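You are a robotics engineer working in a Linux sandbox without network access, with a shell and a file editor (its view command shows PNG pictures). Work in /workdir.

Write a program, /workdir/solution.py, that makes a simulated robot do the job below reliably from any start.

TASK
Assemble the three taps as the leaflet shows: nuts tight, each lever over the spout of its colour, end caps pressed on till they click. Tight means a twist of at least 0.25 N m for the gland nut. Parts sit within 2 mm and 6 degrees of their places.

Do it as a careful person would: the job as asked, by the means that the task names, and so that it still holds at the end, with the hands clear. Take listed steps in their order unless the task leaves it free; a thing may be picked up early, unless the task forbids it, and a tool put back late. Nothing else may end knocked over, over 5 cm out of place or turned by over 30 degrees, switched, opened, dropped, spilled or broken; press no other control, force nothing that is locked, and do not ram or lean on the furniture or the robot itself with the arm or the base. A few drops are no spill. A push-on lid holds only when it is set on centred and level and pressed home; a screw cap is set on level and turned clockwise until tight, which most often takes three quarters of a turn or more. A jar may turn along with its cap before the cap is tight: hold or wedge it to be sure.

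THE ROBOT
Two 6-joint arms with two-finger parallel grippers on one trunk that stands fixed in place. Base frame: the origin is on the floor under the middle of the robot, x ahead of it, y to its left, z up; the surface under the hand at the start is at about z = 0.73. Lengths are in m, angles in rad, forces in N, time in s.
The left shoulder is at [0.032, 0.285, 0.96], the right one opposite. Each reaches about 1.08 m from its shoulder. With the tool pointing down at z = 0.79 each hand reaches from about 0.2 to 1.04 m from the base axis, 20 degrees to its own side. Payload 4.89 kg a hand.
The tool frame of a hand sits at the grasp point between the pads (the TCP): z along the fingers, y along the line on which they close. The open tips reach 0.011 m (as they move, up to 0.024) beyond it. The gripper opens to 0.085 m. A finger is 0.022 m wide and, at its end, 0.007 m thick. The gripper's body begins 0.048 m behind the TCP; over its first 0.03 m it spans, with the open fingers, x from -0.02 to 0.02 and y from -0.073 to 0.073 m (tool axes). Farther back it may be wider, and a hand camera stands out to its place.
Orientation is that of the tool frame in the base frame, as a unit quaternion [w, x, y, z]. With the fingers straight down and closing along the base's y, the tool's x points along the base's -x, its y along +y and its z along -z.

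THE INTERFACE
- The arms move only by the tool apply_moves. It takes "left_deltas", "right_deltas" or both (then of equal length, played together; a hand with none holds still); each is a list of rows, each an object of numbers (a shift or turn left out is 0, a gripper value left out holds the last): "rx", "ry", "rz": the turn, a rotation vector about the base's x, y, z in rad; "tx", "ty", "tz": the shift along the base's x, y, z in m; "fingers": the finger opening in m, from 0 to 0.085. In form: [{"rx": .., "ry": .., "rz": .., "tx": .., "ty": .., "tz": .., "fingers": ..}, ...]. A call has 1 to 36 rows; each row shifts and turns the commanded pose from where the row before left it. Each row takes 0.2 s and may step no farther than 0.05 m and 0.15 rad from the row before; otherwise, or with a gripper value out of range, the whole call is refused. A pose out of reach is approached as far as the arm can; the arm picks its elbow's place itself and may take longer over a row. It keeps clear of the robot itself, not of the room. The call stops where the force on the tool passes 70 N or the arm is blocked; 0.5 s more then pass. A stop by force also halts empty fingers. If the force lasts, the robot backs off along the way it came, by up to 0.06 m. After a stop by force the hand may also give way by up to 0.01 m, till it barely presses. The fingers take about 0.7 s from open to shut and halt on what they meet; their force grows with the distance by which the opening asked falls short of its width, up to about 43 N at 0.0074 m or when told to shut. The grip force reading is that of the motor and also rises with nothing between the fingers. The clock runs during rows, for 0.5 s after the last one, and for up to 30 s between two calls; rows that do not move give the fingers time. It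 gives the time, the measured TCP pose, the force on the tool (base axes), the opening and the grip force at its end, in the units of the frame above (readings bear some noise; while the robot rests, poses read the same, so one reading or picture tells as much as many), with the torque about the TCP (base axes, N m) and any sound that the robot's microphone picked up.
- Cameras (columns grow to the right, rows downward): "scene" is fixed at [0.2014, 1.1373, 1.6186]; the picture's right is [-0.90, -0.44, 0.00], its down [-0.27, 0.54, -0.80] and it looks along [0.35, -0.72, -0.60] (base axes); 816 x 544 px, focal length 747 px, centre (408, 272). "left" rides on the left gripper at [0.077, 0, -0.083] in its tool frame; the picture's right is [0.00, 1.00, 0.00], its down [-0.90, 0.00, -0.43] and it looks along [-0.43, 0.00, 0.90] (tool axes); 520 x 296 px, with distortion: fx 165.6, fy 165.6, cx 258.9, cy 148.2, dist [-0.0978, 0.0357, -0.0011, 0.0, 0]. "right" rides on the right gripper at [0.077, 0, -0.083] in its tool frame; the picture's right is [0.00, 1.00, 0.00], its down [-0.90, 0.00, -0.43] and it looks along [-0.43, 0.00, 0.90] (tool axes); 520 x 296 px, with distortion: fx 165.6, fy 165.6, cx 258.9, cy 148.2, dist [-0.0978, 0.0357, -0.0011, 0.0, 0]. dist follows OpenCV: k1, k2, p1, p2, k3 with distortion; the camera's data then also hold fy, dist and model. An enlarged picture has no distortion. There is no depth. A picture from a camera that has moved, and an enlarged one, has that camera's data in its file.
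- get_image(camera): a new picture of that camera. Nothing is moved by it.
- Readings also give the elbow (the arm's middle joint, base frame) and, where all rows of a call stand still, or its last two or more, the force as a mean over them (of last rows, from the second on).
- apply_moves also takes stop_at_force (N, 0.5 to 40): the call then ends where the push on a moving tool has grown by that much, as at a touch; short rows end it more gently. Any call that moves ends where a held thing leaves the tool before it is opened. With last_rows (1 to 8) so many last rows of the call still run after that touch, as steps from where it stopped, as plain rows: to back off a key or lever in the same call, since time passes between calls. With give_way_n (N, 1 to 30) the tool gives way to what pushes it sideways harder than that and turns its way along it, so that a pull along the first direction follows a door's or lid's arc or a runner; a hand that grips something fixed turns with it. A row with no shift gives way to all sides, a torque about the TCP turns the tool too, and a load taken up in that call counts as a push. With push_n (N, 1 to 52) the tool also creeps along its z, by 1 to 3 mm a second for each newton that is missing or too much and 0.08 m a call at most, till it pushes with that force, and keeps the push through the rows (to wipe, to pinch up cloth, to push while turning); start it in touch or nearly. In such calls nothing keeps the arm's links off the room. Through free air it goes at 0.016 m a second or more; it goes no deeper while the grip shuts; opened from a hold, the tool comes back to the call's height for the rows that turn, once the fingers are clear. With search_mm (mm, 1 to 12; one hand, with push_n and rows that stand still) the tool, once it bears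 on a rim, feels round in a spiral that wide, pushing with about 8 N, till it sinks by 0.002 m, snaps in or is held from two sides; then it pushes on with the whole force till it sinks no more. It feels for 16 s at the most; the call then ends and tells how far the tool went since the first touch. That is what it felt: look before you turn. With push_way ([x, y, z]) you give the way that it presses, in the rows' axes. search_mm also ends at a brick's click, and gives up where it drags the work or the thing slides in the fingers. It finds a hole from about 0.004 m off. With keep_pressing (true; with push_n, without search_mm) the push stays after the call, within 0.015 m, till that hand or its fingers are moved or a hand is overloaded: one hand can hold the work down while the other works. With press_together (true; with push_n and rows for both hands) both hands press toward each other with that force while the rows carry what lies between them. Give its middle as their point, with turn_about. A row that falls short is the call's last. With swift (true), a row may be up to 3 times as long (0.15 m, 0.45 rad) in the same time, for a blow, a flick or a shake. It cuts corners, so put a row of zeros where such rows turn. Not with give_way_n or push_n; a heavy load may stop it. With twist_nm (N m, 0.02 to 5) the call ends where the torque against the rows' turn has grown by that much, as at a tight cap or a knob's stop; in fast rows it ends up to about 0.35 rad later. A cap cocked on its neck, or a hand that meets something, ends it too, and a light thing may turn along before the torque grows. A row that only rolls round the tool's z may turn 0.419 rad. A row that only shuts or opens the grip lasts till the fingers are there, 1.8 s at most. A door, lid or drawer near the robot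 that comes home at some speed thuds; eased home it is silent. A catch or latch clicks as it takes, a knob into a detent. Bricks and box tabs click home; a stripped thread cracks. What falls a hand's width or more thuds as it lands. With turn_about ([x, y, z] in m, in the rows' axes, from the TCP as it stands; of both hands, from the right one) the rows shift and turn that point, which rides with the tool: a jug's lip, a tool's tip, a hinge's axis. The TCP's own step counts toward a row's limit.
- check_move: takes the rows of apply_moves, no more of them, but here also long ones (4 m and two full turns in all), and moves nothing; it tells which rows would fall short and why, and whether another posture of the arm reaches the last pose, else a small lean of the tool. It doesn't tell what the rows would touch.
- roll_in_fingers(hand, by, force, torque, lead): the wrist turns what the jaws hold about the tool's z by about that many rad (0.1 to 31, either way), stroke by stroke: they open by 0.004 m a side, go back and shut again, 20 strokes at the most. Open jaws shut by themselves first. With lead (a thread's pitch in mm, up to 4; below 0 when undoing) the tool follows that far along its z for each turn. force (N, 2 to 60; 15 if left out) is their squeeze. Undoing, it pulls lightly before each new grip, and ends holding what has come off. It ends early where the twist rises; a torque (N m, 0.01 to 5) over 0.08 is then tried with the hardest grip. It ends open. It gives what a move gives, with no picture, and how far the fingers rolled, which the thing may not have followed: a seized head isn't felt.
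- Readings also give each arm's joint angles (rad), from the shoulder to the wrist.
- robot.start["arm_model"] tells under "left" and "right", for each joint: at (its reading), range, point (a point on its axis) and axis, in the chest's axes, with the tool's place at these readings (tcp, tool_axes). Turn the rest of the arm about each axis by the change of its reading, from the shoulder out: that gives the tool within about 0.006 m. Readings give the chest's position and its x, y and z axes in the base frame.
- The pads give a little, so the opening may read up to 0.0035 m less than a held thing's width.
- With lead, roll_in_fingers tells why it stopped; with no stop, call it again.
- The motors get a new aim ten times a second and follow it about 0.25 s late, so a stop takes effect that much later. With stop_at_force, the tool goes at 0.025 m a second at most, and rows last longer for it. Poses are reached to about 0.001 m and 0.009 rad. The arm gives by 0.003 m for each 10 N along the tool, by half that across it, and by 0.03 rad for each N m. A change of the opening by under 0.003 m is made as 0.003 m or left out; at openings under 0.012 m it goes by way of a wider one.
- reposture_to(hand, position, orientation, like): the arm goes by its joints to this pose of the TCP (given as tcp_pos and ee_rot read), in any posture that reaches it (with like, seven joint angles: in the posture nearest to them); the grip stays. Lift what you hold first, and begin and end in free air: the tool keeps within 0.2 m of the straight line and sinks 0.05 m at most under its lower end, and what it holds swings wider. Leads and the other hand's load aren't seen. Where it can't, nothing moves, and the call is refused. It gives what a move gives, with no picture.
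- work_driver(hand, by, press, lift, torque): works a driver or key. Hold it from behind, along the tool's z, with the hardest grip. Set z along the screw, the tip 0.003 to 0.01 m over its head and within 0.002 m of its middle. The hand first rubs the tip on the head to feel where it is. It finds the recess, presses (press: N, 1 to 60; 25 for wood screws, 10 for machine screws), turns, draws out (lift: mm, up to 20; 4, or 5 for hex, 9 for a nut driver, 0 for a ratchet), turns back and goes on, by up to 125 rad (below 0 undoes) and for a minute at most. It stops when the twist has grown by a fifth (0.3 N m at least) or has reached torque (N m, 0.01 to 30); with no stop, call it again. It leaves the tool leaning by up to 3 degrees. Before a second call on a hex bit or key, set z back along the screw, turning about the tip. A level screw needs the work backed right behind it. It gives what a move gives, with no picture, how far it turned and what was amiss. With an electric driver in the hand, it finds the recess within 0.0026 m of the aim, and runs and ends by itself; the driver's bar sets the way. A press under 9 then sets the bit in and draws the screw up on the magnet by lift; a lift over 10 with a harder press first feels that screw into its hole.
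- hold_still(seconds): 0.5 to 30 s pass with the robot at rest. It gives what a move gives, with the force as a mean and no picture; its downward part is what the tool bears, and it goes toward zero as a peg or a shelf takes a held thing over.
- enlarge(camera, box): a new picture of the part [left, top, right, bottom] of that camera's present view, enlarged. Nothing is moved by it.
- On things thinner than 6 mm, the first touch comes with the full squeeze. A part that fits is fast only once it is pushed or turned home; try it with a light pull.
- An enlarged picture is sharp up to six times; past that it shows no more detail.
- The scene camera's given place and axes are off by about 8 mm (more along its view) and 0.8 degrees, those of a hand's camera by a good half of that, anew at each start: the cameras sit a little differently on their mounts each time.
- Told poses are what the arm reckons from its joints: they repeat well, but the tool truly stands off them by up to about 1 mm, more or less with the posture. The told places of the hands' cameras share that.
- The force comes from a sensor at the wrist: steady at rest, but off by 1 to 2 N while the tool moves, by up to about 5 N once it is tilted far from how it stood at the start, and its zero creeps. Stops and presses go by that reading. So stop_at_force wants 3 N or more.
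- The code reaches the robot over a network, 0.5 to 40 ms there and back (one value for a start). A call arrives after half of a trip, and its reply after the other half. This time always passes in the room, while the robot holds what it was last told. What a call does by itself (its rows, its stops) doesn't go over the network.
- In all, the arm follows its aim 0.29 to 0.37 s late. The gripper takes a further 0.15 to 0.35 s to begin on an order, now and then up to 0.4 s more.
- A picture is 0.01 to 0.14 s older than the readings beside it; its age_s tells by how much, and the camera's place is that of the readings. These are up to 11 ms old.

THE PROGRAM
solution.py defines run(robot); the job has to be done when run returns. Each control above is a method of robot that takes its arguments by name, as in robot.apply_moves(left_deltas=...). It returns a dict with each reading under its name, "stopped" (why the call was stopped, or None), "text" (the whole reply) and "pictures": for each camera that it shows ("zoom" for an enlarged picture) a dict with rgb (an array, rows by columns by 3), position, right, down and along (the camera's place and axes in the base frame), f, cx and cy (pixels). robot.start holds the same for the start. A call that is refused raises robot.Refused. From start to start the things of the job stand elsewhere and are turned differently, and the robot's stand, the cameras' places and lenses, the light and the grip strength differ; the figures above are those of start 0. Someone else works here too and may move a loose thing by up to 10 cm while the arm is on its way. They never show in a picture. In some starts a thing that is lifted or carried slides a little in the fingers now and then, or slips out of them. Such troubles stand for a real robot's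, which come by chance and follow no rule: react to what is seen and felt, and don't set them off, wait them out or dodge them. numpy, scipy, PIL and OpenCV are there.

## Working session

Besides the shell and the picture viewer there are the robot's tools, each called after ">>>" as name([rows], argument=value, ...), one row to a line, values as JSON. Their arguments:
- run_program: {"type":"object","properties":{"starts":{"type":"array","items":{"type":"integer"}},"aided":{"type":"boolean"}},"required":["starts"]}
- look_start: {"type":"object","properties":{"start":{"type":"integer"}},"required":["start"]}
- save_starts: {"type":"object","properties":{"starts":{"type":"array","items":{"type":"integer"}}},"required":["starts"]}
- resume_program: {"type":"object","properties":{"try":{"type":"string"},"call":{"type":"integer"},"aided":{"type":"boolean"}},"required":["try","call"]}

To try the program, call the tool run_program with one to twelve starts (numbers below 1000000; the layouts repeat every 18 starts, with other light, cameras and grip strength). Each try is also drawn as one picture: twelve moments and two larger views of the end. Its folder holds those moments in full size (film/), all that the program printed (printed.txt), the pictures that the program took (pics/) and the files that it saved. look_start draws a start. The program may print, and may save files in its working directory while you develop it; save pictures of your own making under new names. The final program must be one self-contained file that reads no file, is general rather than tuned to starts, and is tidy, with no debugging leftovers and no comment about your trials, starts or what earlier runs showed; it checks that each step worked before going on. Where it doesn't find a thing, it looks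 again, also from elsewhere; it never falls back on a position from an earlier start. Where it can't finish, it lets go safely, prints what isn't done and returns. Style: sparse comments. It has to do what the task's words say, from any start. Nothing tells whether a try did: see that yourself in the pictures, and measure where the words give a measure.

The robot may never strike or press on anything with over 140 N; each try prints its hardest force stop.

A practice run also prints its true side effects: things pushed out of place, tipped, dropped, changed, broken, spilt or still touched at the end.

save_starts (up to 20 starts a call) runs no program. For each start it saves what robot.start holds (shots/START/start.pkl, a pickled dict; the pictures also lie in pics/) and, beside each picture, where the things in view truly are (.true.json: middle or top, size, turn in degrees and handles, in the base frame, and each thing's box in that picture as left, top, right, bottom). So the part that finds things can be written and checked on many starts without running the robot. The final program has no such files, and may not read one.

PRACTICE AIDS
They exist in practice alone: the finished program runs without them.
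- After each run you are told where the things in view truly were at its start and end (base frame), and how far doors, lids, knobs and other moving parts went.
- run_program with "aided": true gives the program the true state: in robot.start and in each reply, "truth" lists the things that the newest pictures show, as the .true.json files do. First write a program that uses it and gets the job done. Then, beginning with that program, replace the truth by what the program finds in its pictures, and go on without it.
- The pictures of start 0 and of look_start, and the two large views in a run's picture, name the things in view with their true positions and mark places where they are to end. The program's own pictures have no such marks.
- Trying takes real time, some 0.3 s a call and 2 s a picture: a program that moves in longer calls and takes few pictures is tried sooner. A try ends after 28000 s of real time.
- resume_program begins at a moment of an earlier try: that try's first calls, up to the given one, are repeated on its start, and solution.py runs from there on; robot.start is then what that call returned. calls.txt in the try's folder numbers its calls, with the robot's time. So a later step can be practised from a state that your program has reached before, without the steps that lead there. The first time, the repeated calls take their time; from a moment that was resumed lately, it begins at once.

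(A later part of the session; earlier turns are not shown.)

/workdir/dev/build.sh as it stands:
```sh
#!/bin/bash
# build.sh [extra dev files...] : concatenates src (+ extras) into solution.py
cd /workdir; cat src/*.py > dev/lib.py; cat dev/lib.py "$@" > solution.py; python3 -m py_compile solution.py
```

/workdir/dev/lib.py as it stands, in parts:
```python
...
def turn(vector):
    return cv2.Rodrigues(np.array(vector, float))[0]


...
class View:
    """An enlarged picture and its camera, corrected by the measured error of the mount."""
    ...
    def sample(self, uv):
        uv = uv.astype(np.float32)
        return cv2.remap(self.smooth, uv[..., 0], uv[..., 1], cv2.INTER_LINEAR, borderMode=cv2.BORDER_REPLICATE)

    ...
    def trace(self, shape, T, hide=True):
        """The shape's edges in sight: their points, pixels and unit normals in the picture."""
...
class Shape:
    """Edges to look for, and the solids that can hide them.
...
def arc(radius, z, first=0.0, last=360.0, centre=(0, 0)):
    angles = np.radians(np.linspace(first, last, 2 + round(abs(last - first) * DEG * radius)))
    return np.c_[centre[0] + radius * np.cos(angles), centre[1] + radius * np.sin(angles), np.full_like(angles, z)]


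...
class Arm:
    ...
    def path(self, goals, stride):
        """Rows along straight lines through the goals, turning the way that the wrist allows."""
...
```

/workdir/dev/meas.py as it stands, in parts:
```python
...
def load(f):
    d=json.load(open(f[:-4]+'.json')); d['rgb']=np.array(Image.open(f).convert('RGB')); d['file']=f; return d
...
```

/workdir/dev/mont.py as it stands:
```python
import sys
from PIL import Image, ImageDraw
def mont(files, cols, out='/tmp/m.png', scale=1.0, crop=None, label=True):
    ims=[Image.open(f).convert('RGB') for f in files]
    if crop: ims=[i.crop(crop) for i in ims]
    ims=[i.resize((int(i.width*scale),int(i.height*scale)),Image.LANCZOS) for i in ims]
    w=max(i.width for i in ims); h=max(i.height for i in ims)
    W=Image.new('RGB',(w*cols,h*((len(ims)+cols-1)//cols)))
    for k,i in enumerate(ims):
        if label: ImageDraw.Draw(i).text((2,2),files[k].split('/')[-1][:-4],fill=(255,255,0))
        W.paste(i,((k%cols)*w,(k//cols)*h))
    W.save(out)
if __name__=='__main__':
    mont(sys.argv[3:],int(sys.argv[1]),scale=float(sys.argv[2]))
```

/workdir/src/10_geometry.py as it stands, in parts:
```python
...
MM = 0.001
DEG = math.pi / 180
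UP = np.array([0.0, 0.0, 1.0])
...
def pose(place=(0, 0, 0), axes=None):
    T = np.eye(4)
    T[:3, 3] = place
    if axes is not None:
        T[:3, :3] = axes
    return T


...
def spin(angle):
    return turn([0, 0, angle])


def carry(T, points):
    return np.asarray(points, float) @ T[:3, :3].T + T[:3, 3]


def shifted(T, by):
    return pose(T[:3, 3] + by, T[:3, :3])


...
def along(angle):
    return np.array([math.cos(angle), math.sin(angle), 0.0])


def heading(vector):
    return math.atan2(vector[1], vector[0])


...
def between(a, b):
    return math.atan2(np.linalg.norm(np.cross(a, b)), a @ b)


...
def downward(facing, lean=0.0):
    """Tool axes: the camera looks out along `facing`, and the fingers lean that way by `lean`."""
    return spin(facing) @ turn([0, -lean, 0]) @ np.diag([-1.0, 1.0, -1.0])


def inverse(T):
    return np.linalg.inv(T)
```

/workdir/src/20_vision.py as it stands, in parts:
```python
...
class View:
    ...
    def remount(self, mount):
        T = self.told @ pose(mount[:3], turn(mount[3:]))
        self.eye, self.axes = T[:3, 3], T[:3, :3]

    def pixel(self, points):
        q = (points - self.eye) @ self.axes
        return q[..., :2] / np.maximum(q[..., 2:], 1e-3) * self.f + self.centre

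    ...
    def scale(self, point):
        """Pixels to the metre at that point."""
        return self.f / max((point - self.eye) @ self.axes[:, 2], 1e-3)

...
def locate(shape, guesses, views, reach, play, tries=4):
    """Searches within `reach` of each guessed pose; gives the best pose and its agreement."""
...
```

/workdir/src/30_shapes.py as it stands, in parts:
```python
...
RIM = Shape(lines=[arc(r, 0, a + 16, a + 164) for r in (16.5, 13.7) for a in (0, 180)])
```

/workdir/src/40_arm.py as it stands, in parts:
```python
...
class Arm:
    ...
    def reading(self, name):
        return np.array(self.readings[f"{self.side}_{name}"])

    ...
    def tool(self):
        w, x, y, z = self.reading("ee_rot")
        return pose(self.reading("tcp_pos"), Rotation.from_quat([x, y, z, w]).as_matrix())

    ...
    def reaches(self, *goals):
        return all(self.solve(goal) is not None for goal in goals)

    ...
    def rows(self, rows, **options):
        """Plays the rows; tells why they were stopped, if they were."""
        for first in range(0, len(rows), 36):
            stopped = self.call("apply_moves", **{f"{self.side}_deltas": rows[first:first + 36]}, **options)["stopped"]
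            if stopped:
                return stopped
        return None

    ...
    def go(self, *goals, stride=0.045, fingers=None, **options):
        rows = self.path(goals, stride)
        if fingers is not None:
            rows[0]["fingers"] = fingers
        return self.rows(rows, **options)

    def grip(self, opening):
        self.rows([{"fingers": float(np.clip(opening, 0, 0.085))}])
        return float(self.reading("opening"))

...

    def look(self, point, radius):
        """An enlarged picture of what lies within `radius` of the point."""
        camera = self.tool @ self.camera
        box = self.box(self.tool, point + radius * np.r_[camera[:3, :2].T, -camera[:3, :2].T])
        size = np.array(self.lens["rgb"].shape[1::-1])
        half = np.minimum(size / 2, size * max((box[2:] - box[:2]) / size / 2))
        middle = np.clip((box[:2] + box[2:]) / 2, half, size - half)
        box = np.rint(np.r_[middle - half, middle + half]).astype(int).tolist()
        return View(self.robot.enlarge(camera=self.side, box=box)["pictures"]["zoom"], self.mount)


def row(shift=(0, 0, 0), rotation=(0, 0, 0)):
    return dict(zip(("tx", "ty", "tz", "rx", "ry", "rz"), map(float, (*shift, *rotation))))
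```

>>> run_program(starts=[3,9,12,11,15,6], aided=true)

```text
start 3: the program ran to its end; ended at 30 s after 28 calls; force stops 0; side effects: none; picture: runs/007_start3/film.png
truly, at the start (base frame, m): tap bar middle [0.725, 0.19, 0.782], turned -90.0 degrees; tap cartridge middle [0.846, 0.389, 0.774], turned -114.0 degrees; sealing ring middle [0.852, 0.295, 0.742], turned -88.0 degrees; chrome collar middle [0.827, -0.006, 0.743], turned -14.0 degrees; white lever middle [0.701, -0.105, 0.745], turned -90.0 degrees; tap cartridge middle [0.84, 0.456, 0.774], turned -147.0 degrees; sealing ring middle [0.749, 0.412, 0.742], turned -20.0 degrees; chrome collar middle [0.717, -0.269, 0.743], turned 1.0 degrees; orange lever middle [0.741, -0.198, 0.745], turned -30.0 degrees; tap cartridge middle [0.784, 0.727, 0.742], turned -15.0 degrees; sealing ring middle [0.687, 0.589, 0.742], turned -147.0 degrees; chrome collar middle [0.808, -0.263, 0.743], turned 140.0 degrees; blue lever middle [0.851, 0.184, 0.745], turned 124.0 degrees; gland nut middle [0.506, 0.085, 0.74], turned -142.0 degrees; end cap middle [0.628, 0.007, 0.743], turned 93.0 degrees; gland nut middle [0.512, 0.31, 0.745], turned 16.0 degrees
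truly, at the end (base frame, m): tap bar middle [0.725, 0.19, 0.782], turned -90.0 degrees; tap cartridge middle [0.846, 0.389, 0.774], turned -114.0 degrees; sealing ring middle [0.852, 0.295, 0.742], turned -88.0 degrees; chrome collar middle [0.827, -0.006, 0.743], turned -14.0 degrees; white lever middle [0.701, -0.105, 0.745], turned -90.0 degrees; tap cartridge middle [0.84, 0.456, 0.774], turned -147.0 degrees; sealing ring middle [0.749, 0.412, 0.742], turned -20.0 degrees; chrome collar middle [0.717, -0.269, 0.743], turned 1.0 degrees; orange lever middle [0.741, -0.198, 0.745], turned -30.0 degrees; tap cartridge middle [0.784, 0.727, 0.742], turned -15.0 degrees; sealing ring middle [0.687, 0.589, 0.742], turned -147.0 degrees; chrome collar middle [0.808, -0.263, 0.743], turned 140.0 degrees; blue lever middle [0.851, 0.184, 0.745], turned 124.0 degrees; gland nut middle [0.506, 0.085, 0.74], turned -142.0 degrees; end cap middle [0.628, 0.007, 0.743], turned 93.0 degrees; gland nut middle [0.512, 0.31, 0.745], turned 16.0 degrees
None [0.657 0.72  0.98 ] [0.6561 0.7199 0.9803] 0.0
None [0.657 0.42  0.98 ] [0.6577 0.4196 0.98  ] 0.0
None [0.657 0.12  0.98 ] [0.6564 0.1201 0.9795] 0.0
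None [0.857 0.12  0.98 ] [0.8566 0.1202 0.9809] 0.0
None [0.857 0.42  0.98 ] [0.8581 0.4198 0.9801] 0.0
None [0.857 0.72  0.98 ] [0.8561 0.7196 0.9804] 0.0
None [0.88587042 0.66419081 0.98      ] [0.8864 0.6647 0.9796] 0.18
None [0.917 0.42  0.98 ] [0.9171 0.4198 0.9806] 0.14
None [0.88587042 0.17580919 0.98      ] [0.8854 0.1753 0.9798] 0.18
None [ 0.657 -0.2    0.98 ] [ 0.6567 -0.1999  0.98  ] 0.0
None [ 0.857 -0.2    0.98 ] [ 0.8569 -0.2003  0.9802] 0.0
None [ 0.90138829 -0.23721554  0.98      ] [ 0.9019 -0.2374  0.9796] 0.16

start 9: the program ran to its end; ended at 32 s after 28 calls; force stops 0; side effects: none; picture: runs/007_start9/film.png
truly, at the start (base frame, m): tap bar middle [0.658, 0.361, 0.782], turned 82.0 degrees; tap cartridge middle [0.811, 0.322, 0.774], turned 92.0 degrees; sealing ring middle [0.772, 0.458, 0.742], turned 126.0 degrees; chrome collar middle [0.805, 0.025, 0.743], turned -90.0 degrees; white lever middle [0.724, -0.054, 0.745], turned -41.0 degrees; tap cartridge middle [0.778, 0.693, 0.774], turned 79.0 degrees; sealing ring middle [0.649, 0.641, 0.742], turned -34.0 degrees; chrome collar middle [0.821, -0.069, 0.743], turned -128.0 degrees; orange lever middle [0.652, -0.227, 0.743], turned 43.0 degrees; tap cartridge middle [0.949, 0.562, 0.742], turned -97.0 degrees; sealing ring middle [0.796, 0.63, 0.742], turned -86.0 degrees; chrome collar middle [0.868, 0.086, 0.743], turned -92.0 degrees; blue lever middle [0.721, 0.026, 0.745], turned -55.0 degrees; gland nut middle [0.513, 0.524, 0.745], turned 3.0 degrees; end cap middle [0.635, 0.11, 0.743], turned -167.0 degrees; gland nut middle [0.519, 0.609, 0.746], turned -48.0 degrees
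truly, at the end (base frame, m): tap bar middle [0.658, 0.361, 0.782], turned 82.0 degrees; tap cartridge middle [0.811, 0.322, 0.774], turned 92.0 degrees; sealing ring middle [0.772, 0.458, 0.742], turned 126.0 degrees; chrome collar middle [0.805, 0.025, 0.743], turned -90.0 degrees; white lever middle [0.724, -0.054, 0.745], turned -41.0 degrees; tap cartridge middle [0.778, 0.693, 0.774], turned 79.0 degrees; sealing ring middle [0.649, 0.641, 0.742], turned -34.0 degrees; chrome collar middle [0.821, -0.069, 0.743], turned -128.0 degrees; orange lever middle [0.652, -0.227, 0.743], turned 43.0 degrees; tap cartridge middle [0.949, 0.562, 0.742], turned -97.0 degrees; sealing ring middle [0.796, 0.63, 0.742], turned -86.0 degrees; chrome collar middle [0.868, 0.086, 0.743], turned -92.0 degrees; blue lever middle [0.721, 0.026, 0.745], turned -55.0 degrees; gland nut middle [0.513, 0.524, 0.745], turned 3.0 degrees; end cap middle [0.635, 0.11, 0.743], turned -167.0 degrees; gland nut middle [0.519, 0.609, 0.746], turned -48.0 degrees
None [0.657 0.72  0.98 ] [0.6563 0.7207 0.9809] 0.0
None [0.657 0.42  0.98 ] [0.6572 0.419  0.9797] 0.0
None [0.657 0.12  0.98 ] [0.6569 0.1197 0.9792] 0.0
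None [0.857 0.12  0.98 ] [0.8568 0.1203 0.9812] 0.0
None [0.857 0.42  0.98 ] [0.8571 0.4211 0.9796] 0.0
None [0.857 0.72  0.98 ] [0.8571 0.7194 0.98  ] 0.0
None [0.88586684 0.66420177 0.98      ] [0.886  0.6644 0.9807] 0.18
None [0.917 0.42  0.98 ] [0.9172 0.4209 0.979 ] 0.14
None [0.88586684 0.17579823 0.98      ] [0.8864 0.1754 0.9805] 0.18
None [ 0.657 -0.2    0.98 ] [ 0.6567 -0.1999  0.9789] 0.0
None [ 0.857 -0.2    0.98 ] [ 0.8568 -0.1997  0.9815] 0.0
None [ 0.90138646 -0.23720789  0.98      ] [ 0.9013 -0.238   0.9786] 0.16

start 12: the program ran to its end; ended at 32 s after 28 calls; force stops 0; side effects: none; picture: runs/007_start12/film.png
truly, at the start (base frame, m): tap bar middle [0.72, 0.165, 0.782], turned -90.0 degrees; tap cartridge middle [0.818, 0.264, 0.774], turned 130.0 degrees; sealing ring middle [0.829, 0.36, 0.742], turned -105.0 degrees; chrome collar middle [0.854, 0.088, 0.743], turned 156.0 degrees; white lever middle [0.709, -0.139, 0.745], turned -74.0 degrees; tap cartridge middle [0.954, 0.507, 0.742], turned 101.0 degrees; sealing ring middle [0.706, 0.4, 0.742], turned -127.0 degrees; chrome collar middle [0.713, -0.299, 0.742], turned 82.0 degrees; orange lever middle [0.635, -0.227, 0.745], turned -167.0 degrees; tap cartridge middle [0.793, 0.472, 0.774], turned 67.0 degrees; sealing ring middle [0.871, 0.306, 0.742], turned -31.0 degrees; chrome collar middle [0.837, -0.279, 0.743], turned 162.0 degrees; blue lever middle [0.848, 0.005, 0.745], turned -58.0 degrees; gland nut middle [0.57, 0.358, 0.748], turned -162.0 degrees; end cap middle [0.623, -0.006, 0.743], turned 75.0 degrees; gland nut middle [0.567, 0.291, 0.748], turned 179.0 degrees
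truly, at the end (base frame, m): tap bar middle [0.72, 0.165, 0.782], turned -90.0 degrees; tap cartridge middle [0.818, 0.264, 0.774], turned 130.0 degrees; sealing ring middle [0.829, 0.36, 0.742], turned -105.0 degrees; chrome collar middle [0.854, 0.088, 0.743], turned 156.0 degrees; white lever middle [0.709, -0.139, 0.745], turned -74.0 degrees; tap cartridge middle [0.954, 0.507, 0.742], turned 101.0 degrees; sealing ring middle [0.706, 0.4, 0.742], turned -127.0 degrees; chrome collar middle [0.713, -0.299, 0.742], turned 82.0 degrees; orange lever middle [0.635, -0.227, 0.745], turned -167.0 degrees; tap cartridge middle [0.793, 0.472, 0.774], turned 67.0 degrees; sealing ring middle [0.871, 0.306, 0.742], turned -31.0 degrees; chrome collar middle [0.837, -0.279, 0.743], turned 162.0 degrees; blue lever middle [0.848, 0.005, 0.745], turned -58.0 degrees; gland nut middle [0.57, 0.358, 0.748], turned -162.0 degrees; end cap middle [0.623, -0.006, 0.743], turned 75.0 degrees; gland nut middle [0.567, 0.291, 0.748], turned 179.0 degrees
None [0.657 0.72  0.98 ] [0.6572 0.721  0.9797] 0.0
None [0.657 0.42  0.98 ] [0.6573 0.4186 0.9801] 0.0
None [0.657 0.12  0.98 ] [0.6576 0.1211 0.9798] 0.0
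None [0.857 0.12  0.98 ] [0.8567 0.1194 0.9804] 0.0
None [0.857 0.42  0.98 ] [0.8562 0.4198 0.9801] 0.0
None [0.857 0.72  0.98 ] [0.8568 0.7198 0.9798] 0.0
None [0.88585335 0.66424316 0.98      ] [0.8862 0.6633 0.9796] 0.18
None [0.917      0.42003408 0.98      ] [0.917  0.4225 0.9797] 0.14
None [0.88587791 0.17583215 0.98      ] [0.8852 0.1753 0.98  ] 0.18
None [ 0.657 -0.2    0.98 ] [ 0.6571 -0.2005  0.9801] 0.0
None [ 0.857 -0.2    0.98 ] [ 0.8571 -0.1998  0.9808] 0.0
None [ 0.90138035 -0.2371823   0.98      ] [ 0.9013 -0.2377  0.9793] 0.16

start 11: the program ran to its end; ended at 34 s after 28 calls; force stops 0; side effects: none; picture: runs/007_start11/film.png
truly, at the start (base frame, m): tap bar middle [0.82, 0.289, 0.782], turned 4.0 degrees; tap cartridge middle [0.94, 0.405, 0.774], turned -90.0 degrees; sealing ring middle [0.847, 0.121, 0.742], turned 57.0 degrees; chrome collar middle [0.999, -0.03, 0.743], turned -84.0 degrees; white lever middle [0.851, -0.105, 0.745], turned -90.0 degrees; tap cartridge middle [0.984, 0.419, 0.774], turned 45.0 degrees; sealing ring middle [0.992, 0.491, 0.742], turned -116.0 degrees; chrome collar middle [0.82, -0.234, 0.743], turned -87.0 degrees; orange lever middle [0.937, -0.226, 0.745], turned 59.0 degrees; tap cartridge middle [0.873, 0.421, 0.774], turned 135.0 degrees; sealing ring middle [1.034, 0.441, 0.74], turned -84.0 degrees; chrome collar middle [0.983, -0.14, 0.743], turned 168.0 degrees; blue lever middle [0.851, -0.002, 0.745], turned 147.0 degrees; gland nut middle [0.69, 0.411, 0.748], turned 110.0 degrees; end cap middle [0.77, 0.096, 0.743], turned -79.0 degrees; gland nut middle [0.759, 0.58, 0.748], turned -93.0 degrees
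truly, at the end (base frame, m): tap bar middle [0.82, 0.289, 0.782], turned 4.0 degrees; tap cartridge middle [0.94, 0.405, 0.774], turned -90.0 degrees; sealing ring middle [0.847, 0.121, 0.742], turned 57.0 degrees; chrome collar middle [0.999, -0.03, 0.743], turned -84.0 degrees; white lever middle [0.851, -0.105, 0.745], turned -90.0 degrees; tap cartridge middle [0.984, 0.419, 0.774], turned 45.0 degrees; sealing ring middle [0.992, 0.491, 0.742], turned -116.0 degrees; chrome collar middle [0.82, -0.234, 0.743], turned -87.0 degrees; orange lever middle [0.937, -0.226, 0.745], turned 59.0 degrees; tap cartridge middle [0.873, 0.421, 0.774], turned 135.0 degrees; sealing ring middle [1.034, 0.441, 0.74], turned -84.0 degrees; chrome collar middle [0.983, -0.14, 0.743], turned 168.0 degrees; blue lever middle [0.851, -0.002, 0.745], turned 147.0 degrees; gland nut middle [0.69, 0.411, 0.748], turned 110.0 degrees; end cap middle [0.77, 0.096, 0.743], turned -79.0 degrees; gland nut middle [0.759, 0.58, 0.748], turned -93.0 degrees
None [0.657 0.72  0.98 ] [0.6562 0.72   0.9805] 0.0
None [0.657 0.42  0.98 ] [0.6569 0.4194 0.9798] 0.0
None [0.657 0.12  0.98 ] [0.6575 0.1196 0.9795] 0.0
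None [0.857 0.12  0.98 ] [0.8571 0.1199 0.9803] 0.0
None [0.857 0.42  0.98 ] [0.8569 0.4215 0.9803] 0.0
None [0.857 0.72  0.98 ] [0.8566 0.7194 0.98  ] 0.0
None [0.88587411 0.66417948 0.98      ] [0.8864 0.6633 0.9799] 0.18
None [0.917      0.41998478 0.98      ] [0.9165 0.4214 0.9803] 0.14
None [0.88586315 0.17578689 0.98      ] [0.8857 0.176  0.9804] 0.18
None [ 0.657 -0.2    0.98 ] [ 0.6565 -0.2017  0.9808] 0.0
None [ 0.857 -0.2    0.98 ] [ 0.8566 -0.1998  0.9804] 0.0
None [ 0.9013912  -0.23722771  0.98      ] [ 0.9024 -0.2358  0.9793] 0.16

start 15: the program ran to its end; ended at 33 s after 28 calls; force stops 0; side effects: none; picture: runs/007_start15/film.png
truly, at the start (base frame, m): tap bar middle [0.672, 0.238, 0.782], turned 165.0 degrees; tap cartridge middle [0.775, 0.486, 0.774], turned -1.0 degrees; sealing ring middle [0.686, 0.418, 0.742], turned 167.0 degrees; chrome collar middle [0.82, 0.084, 0.743], turned 83.0 degrees; white lever middle [0.729, -0.08, 0.745], turned -86.0 degrees; tap cartridge middle [0.842, 0.631, 0.774], turned 65.0 degrees; sealing ring middle [0.77, 0.692, 0.742], turned -109.0 degrees; chrome collar middle [0.767, -0.169, 0.742], turned 71.0 degrees; orange lever middle [0.638, -0.127, 0.745], turned 63.0 degrees; tap cartridge middle [0.847, 0.714, 0.774], turned 132.0 degrees; sealing ring middle [0.72, 0.76, 0.741], turned -124.0 degrees; chrome collar middle [0.841, -0.077, 0.743], turned 99.0 degrees; blue lever middle [0.72, 0.088, 0.745], turned -35.0 degrees; gland nut middle [0.606, 0.577, 0.748], turned 15.0 degrees; end cap middle [0.619, 0.113, 0.743], turned 166.0 degrees; gland nut middle [0.633, 0.652, 0.748], turned 69.0 degrees
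truly, at the end (base frame, m): tap bar middle [0.672, 0.238, 0.782], turned 165.0 degrees; tap cartridge middle [0.775, 0.486, 0.774], turned -1.0 degrees; sealing ring middle [0.686, 0.418, 0.742], turned 167.0 degrees; chrome collar middle [0.82, 0.084, 0.743], turned 83.0 degrees; white lever middle [0.729, -0.08, 0.745], turned -86.0 degrees; tap cartridge middle [0.842, 0.631, 0.774], turned 65.0 degrees; sealing ring middle [0.77, 0.692, 0.742], turned -109.0 degrees; chrome collar middle [0.767, -0.169, 0.742], turned 71.0 degrees; orange lever middle [0.638, -0.127, 0.745], turned 63.0 degrees; tap cartridge middle [0.847, 0.714, 0.774], turned 132.0 degrees; sealing ring middle [0.72, 0.76, 0.741], turned -124.0 degrees; chrome collar middle [0.841, -0.077, 0.743], turned 99.0 degrees; blue lever middle [0.72, 0.088, 0.745], turned -35.0 degrees; gland nut middle [0.606, 0.577, 0.748], turned 15.0 degrees; end cap middle [0.619, 0.113, 0.743], turned 166.0 degrees; gland nut middle [0.633, 0.652, 0.748], turned 69.0 degrees
None [0.657 0.72  0.98 ] [0.6562 0.7195 0.9796] 0.0
None [0.657 0.42  0.98 ] [0.6571 0.4197 0.9813] 0.0
None [0.657 0.12  0.98 ] [0.6575 0.1202 0.9795] 0.0
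None [0.857 0.12  0.98 ] [0.8567 0.121  0.9805] 0.0
None [0.857 0.42  0.98 ] [0.8566 0.419  0.9795] 0.0
None [0.857 0.72  0.98 ] [0.8573 0.7199 0.98  ] 0.0
None [0.88586136 0.66421859 0.98      ] [0.8855 0.6644 0.9797] 0.18
None [0.917      0.42001522 0.98      ] [0.9177 0.4214 0.9799] 0.14
None [0.88587232 0.17581504 0.98      ] [0.8859 0.1755 0.9797] 0.18
None [ 0.657 -0.2    0.98 ] [ 0.657  -0.1996  0.9805] 0.0
None [ 0.857 -0.2    0.98 ] [ 0.8564 -0.2002  0.9805] 0.0
None [ 0.90138264 -0.23719189  0.98      ] [ 0.9021 -0.2375  0.9796] 0.16

start 6: the program ran to its end; ended at 36 s after 28 calls; force stops 0; side effects: none; picture: runs/007_start6/film.png
truly, at the start (base frame, m): tap bar middle [0.849, 0.084, 0.782], turned -3.0 degrees; tap cartridge middle [0.823, 0.355, 0.774], turned -17.0 degrees; sealing ring middle [0.978, 0.402, 0.742], turned -148.0 degrees; chrome collar middle [0.937, -0.021, 0.743], turned -91.0 degrees; white lever middle [0.796, -0.116, 0.745], turned -125.0 degrees; tap cartridge middle [1.007, 0.578, 0.774], turned 88.0 degrees; sealing ring middle [0.861, 0.632, 0.742], turned -145.0 degrees; chrome collar middle [0.873, -0.088, 0.743], turned -100.0 degrees; orange lever middle [0.918, -0.229, 0.745], turned -4.0 degrees; tap cartridge middle [0.918, 0.533, 0.774], turned 27.0 degrees; sealing ring middle [0.866, 0.546, 0.742], turned 76.0 degrees; chrome collar middle [1.014, -0.081, 0.743], turned -111.0 degrees; blue lever middle [0.904, 0.215, 0.745], turned 170.0 degrees; gland nut middle [0.766, 0.287, 0.748], turned 65.0 degrees; end cap middle [0.688, 0.198, 0.743], turned 173.0 degrees; gland nut middle [0.713, 0.476, 0.748], turned -48.0 degrees
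truly, at the end (base frame, m): tap bar middle [0.849, 0.084, 0.782], turned -3.0 degrees; tap cartridge middle [0.823, 0.355, 0.774], turned -17.0 degrees; sealing ring middle [0.978, 0.402, 0.742], turned -148.0 degrees; chrome collar middle [0.937, -0.021, 0.743], turned -91.0 degrees; white lever middle [0.796, -0.116, 0.745], turned -125.0 degrees; tap cartridge middle [1.007, 0.578, 0.774], turned 88.0 degrees; sealing ring middle [0.861, 0.632, 0.742], turned -145.0 degrees; chrome collar middle [0.873, -0.088, 0.743], turned -100.0 degrees; orange lever middle [0.918, -0.229, 0.745], turned -4.0 degrees; tap cartridge middle [0.918, 0.533, 0.774], turned 27.0 degrees; sealing ring middle [0.866, 0.546, 0.742], turned 76.0 degrees; chrome collar middle [1.014, -0.081, 0.743], turned -111.0 degrees; blue lever middle [0.904, 0.215, 0.745], turned 170.0 degrees; gland nut middle [0.766, 0.287, 0.748], turned 65.0 degrees; end cap middle [0.688, 0.198, 0.743], turned 173.0 degrees; gland nut middle [0.713, 0.476, 0.748], turned -48.0 degrees
None [0.657 0.72  0.98 ] [0.6572 0.7206 0.9804] 0.0
None [0.657 0.42  0.98 ] [0.6573 0.4193 0.9799] 0.0
None [0.657 0.12  0.98 ] [0.6567 0.12   0.9798] 0.0
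None [0.857 0.12  0.98 ] [0.8572 0.1202 0.9795] 0.0
None [0.857 0.42  0.98 ] [0.8579 0.4189 0.9803] 0.0
None [0.857 0.72  0.98 ] [0.8573 0.7205 0.9801] 0.0
None [0.88586684 0.66420177 0.98      ] [0.8853 0.6654 0.9806] 0.18
None [0.917 0.42  0.98 ] [0.9167 0.4198 0.9797] 0.14
None [0.88586684 0.17579823 0.98      ] [0.8871 0.1762 0.9799] 0.18
None [ 0.657 -0.2    0.98 ] [ 0.657  -0.2012  0.9794] 0.0
None [ 0.857 -0.2    0.98 ] [ 0.8571 -0.2004  0.9809] 0.0
None [ 0.90138646 -0.23720789  0.98      ] [ 0.9011 -0.2359  0.979 ] 0.16
```

```bash
cd /workdir; python3 dev/mont.py 3 1.0 $(ls runs/007_start9/pics/*zoom*.png | tail -n 12) $(ls runs/007_start11/pics/*zoom*.png | tail -n 6)
```

```text
(no output)
```

View /tmp/m.png

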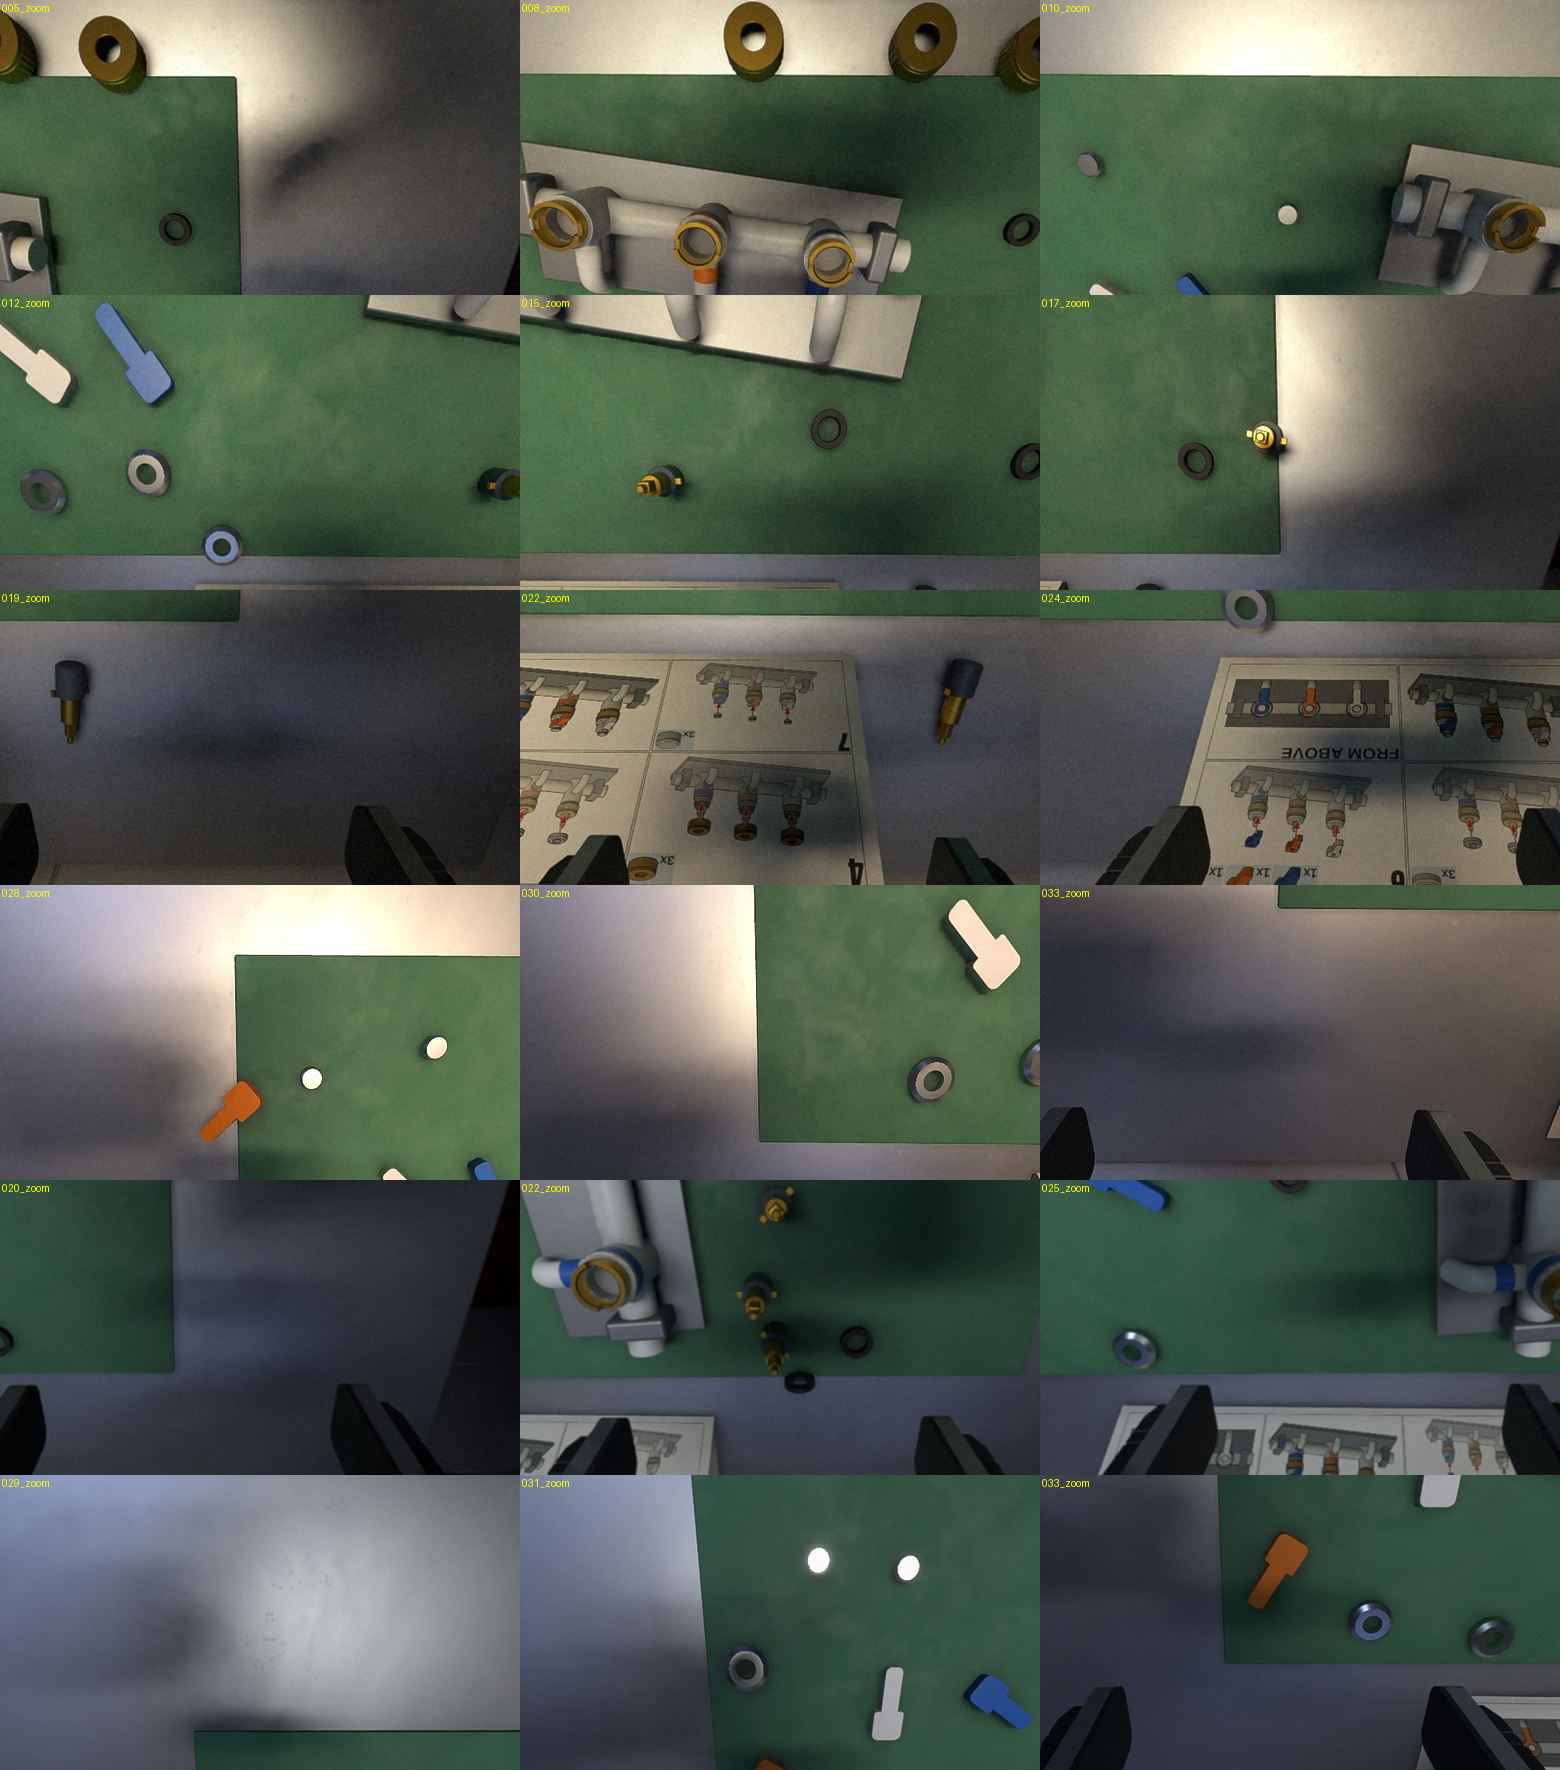

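```bash
cd /workdir; cat > src/50_calibrate.py <<'EOF'

# ---------------------------------------------------------------- the cameras' mounts

def within_reach(arm, T):
    """The pose, drawn toward the arm's base until the arm gets there."""
    inward = along(heading(arm.base - T[:3, 3]))
    for back in np.arange(0, 0.5, 0.01):
        if arm.reaches(shifted(T, back * inward)):
            return shifted(T, back * inward)
    return None


def calibrate(arm, marks):
    """Looks at the marks, (shape, pose) each, from all round; solves for the camera's mount and their places."""
    middle = np.mean([T[:3, 3] for _, T in marks], 0)
    outward = heading(middle - arm.base)
    places = np.array([T[:3, 3] for _, T in marks])
    sights = []

    def misfit(x):
        errors = [x[:6] / np.repeat([4 * MM, 0.5 * DEG], 3), (x[6:] - first.ravel()) / (15 * MM)]
        for view, index, uv in sights:
            view.remount(x[:6])
            place = x[6 + 3 * index:9 + 3 * index]
            error = (view.pixel(place) - uv) / view.scale(place) / (0.25 * MM)
            errors.append(error / (1 + error @ error / 16) ** 0.25)
        return np.concatenate(errors)

    first = places.copy()
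    for facing, lean, ahead, aside, height in (
            (0, 0, 0.05, 0, 0.10), (0, -0.4, 0, 0, 0.12), (0, 0.5, -0.04, 0, 0.12), (1.3, 0, 0.02, 0, 0.09),
            (2.6, 0, 0.04, 0, 0.09), (0.6, 0, 0, 0.09, 0.12), (0, 0, 0.03, 0, 0.22), (-0.6, 0, 0, -0.09, 0.12),
            (-1.3, 0, 0.02, 0, 0.09), (-2.6, 0, 0.04, 0, 0.09)):
        place = middle + spin(outward + facing) @ [ahead, aside, height]
        place[2] = max(place[2], 0.90)
        goal = within_reach(arm, pose(place, downward(outward + facing, lean)))
        if goal is None:
            continue
        arm.go(goal, fingers=0.085)
        for index, (shape, T) in enumerate(marks):
            if not arm.sees(arm.tool, places[index], 0.02):
                continue
            view = arm.look(places[index], 0.034)
            T, score = locate(shape, [pose(places[index], T[:3, :3])], [view], 14 * MM, [0.02] * 3 + [0.01] * 3)
            if score > 0.3:
                sights.append((view, index, view.pixel(T[:3, 3])))
        x = least_squares(misfit, np.r_[arm.mount, places.ravel()], x_scale=MM).x
        arm.mount, places = x[:6], x[6:].reshape(-1, 3)
    errors = np.abs(misfit(x)[len(x):])
    print(len(sights), np.round(x * 1000, 2), np.median(errors), errors.max())  # DEV
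    return places

EOF
python3 - <<'EOF'
import re
p='/workdir/src/40_arm.py'; s=open(p).read()
s=s.replace('''    def look(self, point, radius):''','''    def sees(self, tool, point, radius):
        """Whether the point and its surroundings lie in the clear part of the picture, were the tool there."""
        camera = tool @ self.camera
        ray = point - camera[:3, 3]
        box = self.box(tool, point + radius * np.r_[camera[:3, :2].T, -camera[:3, :2].T])
        height, width = self.lens["rgb"].shape[:2]
        framed = box[0] > 0.15 * width and box[1] > 0 and box[2] < 0.85 * width and box[3] < 0.68 * height
        return framed and between(ray, -UP) < 55 * DEG

    def look(self, point, radius):''')
open(p,'w').write(s)
EOF
cat > /tmp/t.py <<'EOF'
import pickle
def run(robot):
    R=dict(robot.start); L=Arm(robot,R,'left'); Rt=Arm(robot,R,'right')
    bar=[t for t in robot.start['truth'] if t['name']=='tap bar'][0]
    B=pose(bar['centre'],spin(bar['yaw']*DEG))
    Rt.go(pose([0.45,-0.55,1.05],downward(0)))
    pl=calibrate(L,[(RIM,B@pose([s*0.095,0.015,0.044])) for s in (-1,0,1)])
    print(carry(inverse(B),pl)*1000)
    out={'mount':L.mount}
    for name,P in (('rim',pl[1]),('cart',[0.811,0.322,0.776]),('ring',[0.772,0.458,0.742]),('nut',[0.513,0.524,0.748]),('cap',[0.635,0.11,0.743]),('lever',[0.721,0.026,0.745]),('collar',[0.805,0.025,0.743])):
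        P=np.array(P); out[name]=[]
        tall=name in('cart','rim')
        L.go(pose([P[0]-0.03,P[1],0.93],downward(0)))
        for f,lean,a,h in ((0,0,0.06,0.05),(0,0,0.0,0.045),(1.2,0,0,0.045),(-1.2,0,0,0.045),(0,0.55,-0.035,0.04),(-0.7,0.55,-0.035,0.04)):
            if name=='cart': h+=0.04; a*=1.3
            if name=='rim': h+=0.02
            if not tall and lean: h+=0.04; a-=0.04
            if name=='cart' and lean: f=(1.57 if f else -1.57); lean=0.8; a=-0.07;h=0.02
            T=pose(P+spin(f)@[a,0,h],downward(f,lean))
            if name in('cart','ring','nut'): L.go(pose(np.r_[L.tool[:2,3],0.93],L.tool[:3,:3]),pose(np.r_[T[:2,3],0.93],T[:3,:3]))
            L.go(T); v=L.look(P,0.042 if name in('cart','lever') else 0.028); v.smooth=None; out[name].append(v.__dict__)
        L.go(pose(np.r_[L.tool[:2,3],0.93],L.tool[:3,:3]))
    L.go(pose([0.64,0.36,0.98],downward(0))); out['bar']=[L.look(np.array([0.658,0.361,0.78]),0.11).__dict__]
    L.go(pose([0.70,0.36,0.98],downward(0))); out['bar']+=[L.look(np.array([0.658,0.361,0.78]),0.11).__dict__]
    pickle.dump(out,open('meas.pkl','wb'))
    # finger tip reach on bare mat
    for w in (0.0,0.018,0.03,0.044,0.06):
        L.go(pose([0.80,0.18,0.93 if w==0 else 0.772],downward(0)),pose([0.80,0.18,0.772],downward(0))); L.grip(w)
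        s=L.rows([row([0,0,-0.001])]*20,stop_at_force=3); print(w,L.tool[:3,3],L.reading('wrist_force'))
    L.go(pose([0.80,0.18,0.95],downward(0)))
EOF
dev/build.sh /tmp/t.py
```

```text
(no output)
```

>>> run_program(starts=[9], aided=true)

```text
start 9: the program ran to its end; ended at 222 s after 174 calls; force stops 0; side effects: none; picture: runs/008_start9/film.png
truly, at the start (base frame, m): tap bar middle [0.658, 0.361, 0.782], turned 82.0 degrees; tap cartridge middle [0.811, 0.322, 0.774], turned 92.0 degrees; sealing ring middle [0.772, 0.458, 0.742], turned 126.0 degrees; chrome collar middle [0.805, 0.025, 0.743], turned -90.0 degrees; white lever middle [0.724, -0.054, 0.745], turned -41.0 degrees; tap cartridge middle [0.778, 0.693, 0.774], turned 79.0 degrees; sealing ring middle [0.649, 0.641, 0.742], turned -34.0 degrees; chrome collar middle [0.821, -0.069, 0.743], turned -128.0 degrees; orange lever middle [0.652, -0.227, 0.743], turned 43.0 degrees; tap cartridge middle [0.949, 0.562, 0.742], turned -97.0 degrees; sealing ring middle [0.796, 0.63, 0.742], turned -86.0 degrees; chrome collar middle [0.868, 0.086, 0.743], turned -92.0 degrees; blue lever middle [0.721, 0.026, 0.745], turned -55.0 degrees; gland nut middle [0.513, 0.524, 0.745], turned 3.0 degrees; end cap middle [0.635, 0.11, 0.743], turned -167.0 degrees; gland nut middle [0.519, 0.609, 0.746], turned -48.0 degrees
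truly, at the end (base frame, m): tap bar middle [0.658, 0.361, 0.782], turned 82.0 degrees; tap cartridge middle [0.811, 0.322, 0.774], turned 92.0 degrees; sealing ring middle [0.772, 0.458, 0.742], turned 126.0 degrees; chrome collar middle [0.805, 0.025, 0.743], turned -90.0 degrees; white lever middle [0.724, -0.054, 0.745], turned -41.0 degrees; tap cartridge middle [0.778, 0.693, 0.774], turned 79.0 degrees; sealing ring middle [0.649, 0.641, 0.742], turned -34.0 degrees; chrome collar middle [0.821, -0.069, 0.743], turned -128.0 degrees; orange lever middle [0.652, -0.227, 0.743], turned 43.0 degrees; tap cartridge middle [0.949, 0.562, 0.742], turned -97.0 degrees; sealing ring middle [0.796, 0.63, 0.742], turned -86.0 degrees; chrome collar middle [0.868, 0.086, 0.743], turned -92.0 degrees; blue lever middle [0.721, 0.026, 0.745], turned -55.0 degrees; gland nut middle [0.513, 0.524, 0.745], turned 3.0 degrees; end cap middle [0.635, 0.11, 0.743], turned -167.0 degrees; gland nut middle [0.519, 0.609, 0.746], turned -48.0 degrees
27 [  1.47  -2.12   5.68   0.84  -4.61  -5.87 628.93 268.84 824.98 641.91
 363.15 825.19 654.6  457.45 824.91] 0.6796662635095125 12.498032494001206
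[[-95.30715179  15.95732883  42.97967957]
 [ -0.11045094  16.23526598  43.19136918]
 [ 95.03897108  16.78895642  42.91275456]]
0.0 [0.7999 0.1799 0.7619] [0.3 0.1 1.3]
0.018 [0.8001 0.1799 0.7624] [ 0.6 -0.2  1.2]
0.03 [0.8001 0.18   0.7616] [ 1.2 -0.6  1.1]
0.044 [0.7997 0.18   0.7597] [0.3 0.7 1.2]
0.06 [0.8002 0.1809 0.7568] [0.2 0.2 0.7]
```

```bash
cd /workdir; cat > dev/util.py <<'EOF'
import sys,pickle,json,glob,time; sys.path.insert(0,'/workdir/dev')
from lib import *
from PIL import Image
np.set_printoptions(precision=2,suppress=True,linewidth=160,legacy='1.25')
def revive(d):
    v=View.__new__(View); v.__dict__=dict(d); v.rgb=v.rgb.astype(np.float32); v.smooth=cv2.GaussianBlur(v.rgb,(0,0),0.8); v.fields={}; return v
def loadview(f,mount=np.zeros(6)):
    d=json.load(open(f[:-4]+'.json')); d['rgb']=np.array(Image.open(f).convert('RGB')); return View(d,mount)
def gam(im,g=0.7): return (255*(np.clip(im,0,255)/255.)**g).astype(np.uint8)
def overlay(v,items,scale=1,crop=None):
    im=gam(cv2.resize(v.rgb,None,fx=scale,fy=scale,interpolation=cv2.INTER_CUBIC))
    for sh,T in items:
        for u in (v.trace(sh,T)[1]+.5)*scale-.5:
            x,y=int(round(u[0])),int(round(u[1])); im[y:y+1+(scale>1.2),x:x+1+(scale>1.2)]=(255,0,0)
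    if crop:
        c=int(np.clip(v.pixel(items[0][1][:3,3])[0]*scale,crop*scale/2,im.shape[1]-crop*scale/2)); im=im[:,c-int(crop*scale/2):c+int(crop*scale/2)]
    return im
def sheet(ims,cols,out='/tmp/m.png'):
    h=max(i.shape[0] for i in ims); w=max(i.shape[1] for i in ims)
    W=np.zeros((h*((len(ims)+cols-1)//cols),w*cols,3),np.uint8)
    for k,i in enumerate(ims): W[k//cols*h:k//cols*h+i.shape[0],k%cols*w:k%cols*w+i.shape[1]]=i
    Image.fromarray(W).save(out)
def tilts(T,amounts=(12,24)):
    return [T]+[pose(T[:3,3],turn(a*DEG*along(k*math.pi/4))@T[:3,:3]) for a in amounts for k in range(8)]
EOF
cat > /tmp/a.py <<'EOF'
import sys; sys.path.insert(0,'/workdir/dev')
from util import *
D=pickle.load(open('/workdir/runs/008_start9/meas.pkl','rb'))
V={k:[revive(d) for d in v] for k,v in D.items() if k!='mount'}
def rzpeaks(vs,T,rmax,zs):
    rs=np.arange(2,rmax,.1); M=np.zeros((len(zs),len(rs)))
    a=np.arange(60)*np.pi/30
    for v in vs:
        e=carry(inverse(T),v.eye); near=np.cos(a-heading(e))
        gx=cv2.Sobel(v.smooth,-1,1,0)/8; gy=cv2.Sobel(v.smooth,-1,0,1)/8
        for i,z in enumerate(zs):
            P=carry(T,np.stack(np.broadcast_arrays(rs[:,None]*np.cos(a),rs[:,None]*np.sin(a),z+0*a),-1)*MM)
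            uv=v.pixel(P).astype(np.float32); t=np.roll(uv,1,1)-np.roll(uv,-1,1); t/=np.linalg.norm(t,axis=2)[...,None]
            X=cv2.remap(gx,uv[...,0],uv[...,1],1); Y=cv2.remap(gy,uv[...,0],uv[...,1],1)
            g=np.linalg.norm(X*t[...,1:]-Y*t[...,:1],axis=2); h=np.linalg.norm(X*t[...,:1]+Y*t[...,1:],axis=2)
            M[i]+=np.tanh(np.maximum(g-2*h,0)/6).mean(1)/len(vs)
    mx=cv2.dilate(M,np.ones((7,7))); ii,jj=np.where((M==mx)&(M>0.2))
    print(sorted([(round(M[i,j],2),round(rs[j],1),round(zs[i],1)) for i,j in zip(ii,jj)])[::-1][:9])
for name,P,rs,rmax,zs in (('rim',[.6419,.3631,.825],(16.5,13.7),20,(-16,1)),('ring',[.772,.458,.746],(14,9.6),16,(-10,1)),('nut',[.513,.524,.755],(20.7,9.3),23,(-22,1)),('cap',[.635,.11,.749],(8,),11,(-13,1)),('collar',[.805,.025,.749],(14.9,8.6),20,(-13,1))):
    sh=Shape(lines=[arc(r,0) for r in rs])
    T,s=locate(sh,tilts(pose(P)) if name=='nut' else [pose(P)],V[name],0.006,[.02]*3+[.3 if name=='nut' else .002]*2+[.001]); print(name,T[:3,3]*1000,T[:3,2],s)
    rzpeaks(V[name],T,rmax,np.arange(*zs,.1))
sh=Shape(tubes=[(0,12,0,25),(0,8,25,48),(0,5,48,63)],lines=[arc(12,25),arc(8,48),arc(12,0)],walls=[(12,0,25),(8,25,48)])
T,s=locate(sh,[pose([.811,.322,.737],spin(92*DEG))],V['cart'],0.006,[.02]*3+[.002]*3); print(T[:3,3]*1000,s)
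rzpeaks(V['cart'],T,14,np.arange(-2,75,.1))
ims=[]
def grid(im,x0,y0,k):
    im=gam(im,.6).copy()
    for x in range(-100,100,5):
        if 0<=(x-x0)*k<im.shape[1]: im[::6,int((x-x0)*k)]=255; cv2.putText(im,str(x),(int((x-x0)*k)+2,10),0,.35,(255,255,0))
        if 0<=(x-y0)*k<im.shape[0]: im[int((x-y0)*k),::6]=255; cv2.putText(im,str(x),(0,int((x-y0)*k)-2),0,.35,(255,255,0))
    return im
for v in V['cart'][4:]:
    e=carry(inverse(T),v.eye); side=along(heading(e)+np.pi/2); r,z=np.meshgrid(np.arange(-20,20,.1),np.arange(-4,76,.1))
    ims.append(grid(v.sample(v.pixel(carry(T,(r[...,None]*side+z[...,None]*UP)*MM))),-20,-4,10))
v=V['cart'][0]
o=[]
for zz in (23,63):
    x,y=np.meshgrid(np.arange(-20,20,.1),np.arange(-20,20,.1)); o.append(grid(v.sample(v.pixel(carry(T,np.dstack([x,y,0*x+zz])*MM))),-20,-20,10))
ims.append(np.vstack(o))
v=V['lever'][0]; Tl=pose([.721,.026,.7505],spin(-55*DEG))
x,y=np.meshgrid(np.arange(-20,20,.1),np.arange(-40,40,.1)); ims.append(grid(v.sample(v.pixel(carry(Tl,np.dstack([x,y,0*x])*MM))),-20,-40,10))
sheet(ims,4)
EOF
python3 /tmp/a.py
```

```text
rim [641.92 363.25 825.36] [-0.  0.  1.] 0.5552596
[(0.62, 16.5, -0.0), (0.57, 13.8, 0.1), (0.56, 12.7, -1.2), (0.54, 19.0, -13.3), (0.47, 13.6, -1.8), (0.46, 16.5, -13.0), (0.43, 18.9, -10.8), (0.43, 18.9, -11.9), (0.43, 16.6, -5.6)]
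ring [770.94 458.29 745.17] [0. 0. 1.] 0.5133819
[(0.56, 14.5, -0.6), (0.42, 9.6, -0.0), (0.41, 14.6, -7.5), (0.36, 8.7, -1.1), (0.24, 15.5, -5.3), (0.24, 8.6, -7.2), (0.24, 6.3, -6.0), (0.22, 7.2, -5.3), (0.21, 14.7, -4.7)]
nut [509.3  524.23 754.1 ] [-0.2   0.03  0.98] 0.61071295
[(0.67, 21.2, -0.8), (0.67, 21.1, -0.2), (0.64, 9.0, -0.9), (0.62, 8.9, -0.2), (0.44, 21.7, -2.9), (0.38, 21.7, -4.2), (0.27, 8.0, -3.5), (0.23, 7.1, 0.9), (0.23, 6.8, -4.8)]
cap [633.69 110.27 748.15] [-0.  0.  1.] 0.653328
[(0.64, 8.0, 0.1), (0.52, 9.5, -1.5), (0.46, 9.6, -2.5), (0.42, 9.8, -3.4), (0.34, 8.3, -2.3), (0.32, 8.3, -3.5), (0.3, 8.8, -4.1), (0.24, 9.7, -10.3), (0.23, 2.4, -5.7)]
collar [804.11  25.36 748.33] [-0.  0.  1.] 0.706245
[(0.74, 8.6, -0.0), (0.65, 14.9, -0.0), (0.55, 19.0, -3.1), (0.26, 9.2, -10.9), (0.26, 8.8, -10.5), (0.25, 7.9, -11.1), (0.25, 7.3, -11.9), (0.24, 6.0, -5.6), (0.23, 8.3, -4.3)]
[809.95 321.99 738.74] 0.58741593
[(0.67, 2.4, 63.1), (0.67, 2.4, 62.7), (0.64, 2.0, 70.7), (0.6, 7.0, 49.5), (0.56, 8.0, 48.0), (0.54, 8.1, 49.3), (0.53, 3.1, 49.4), (0.53, 2.7, 49.4), (0.51, 2.4, 47.8)]
```

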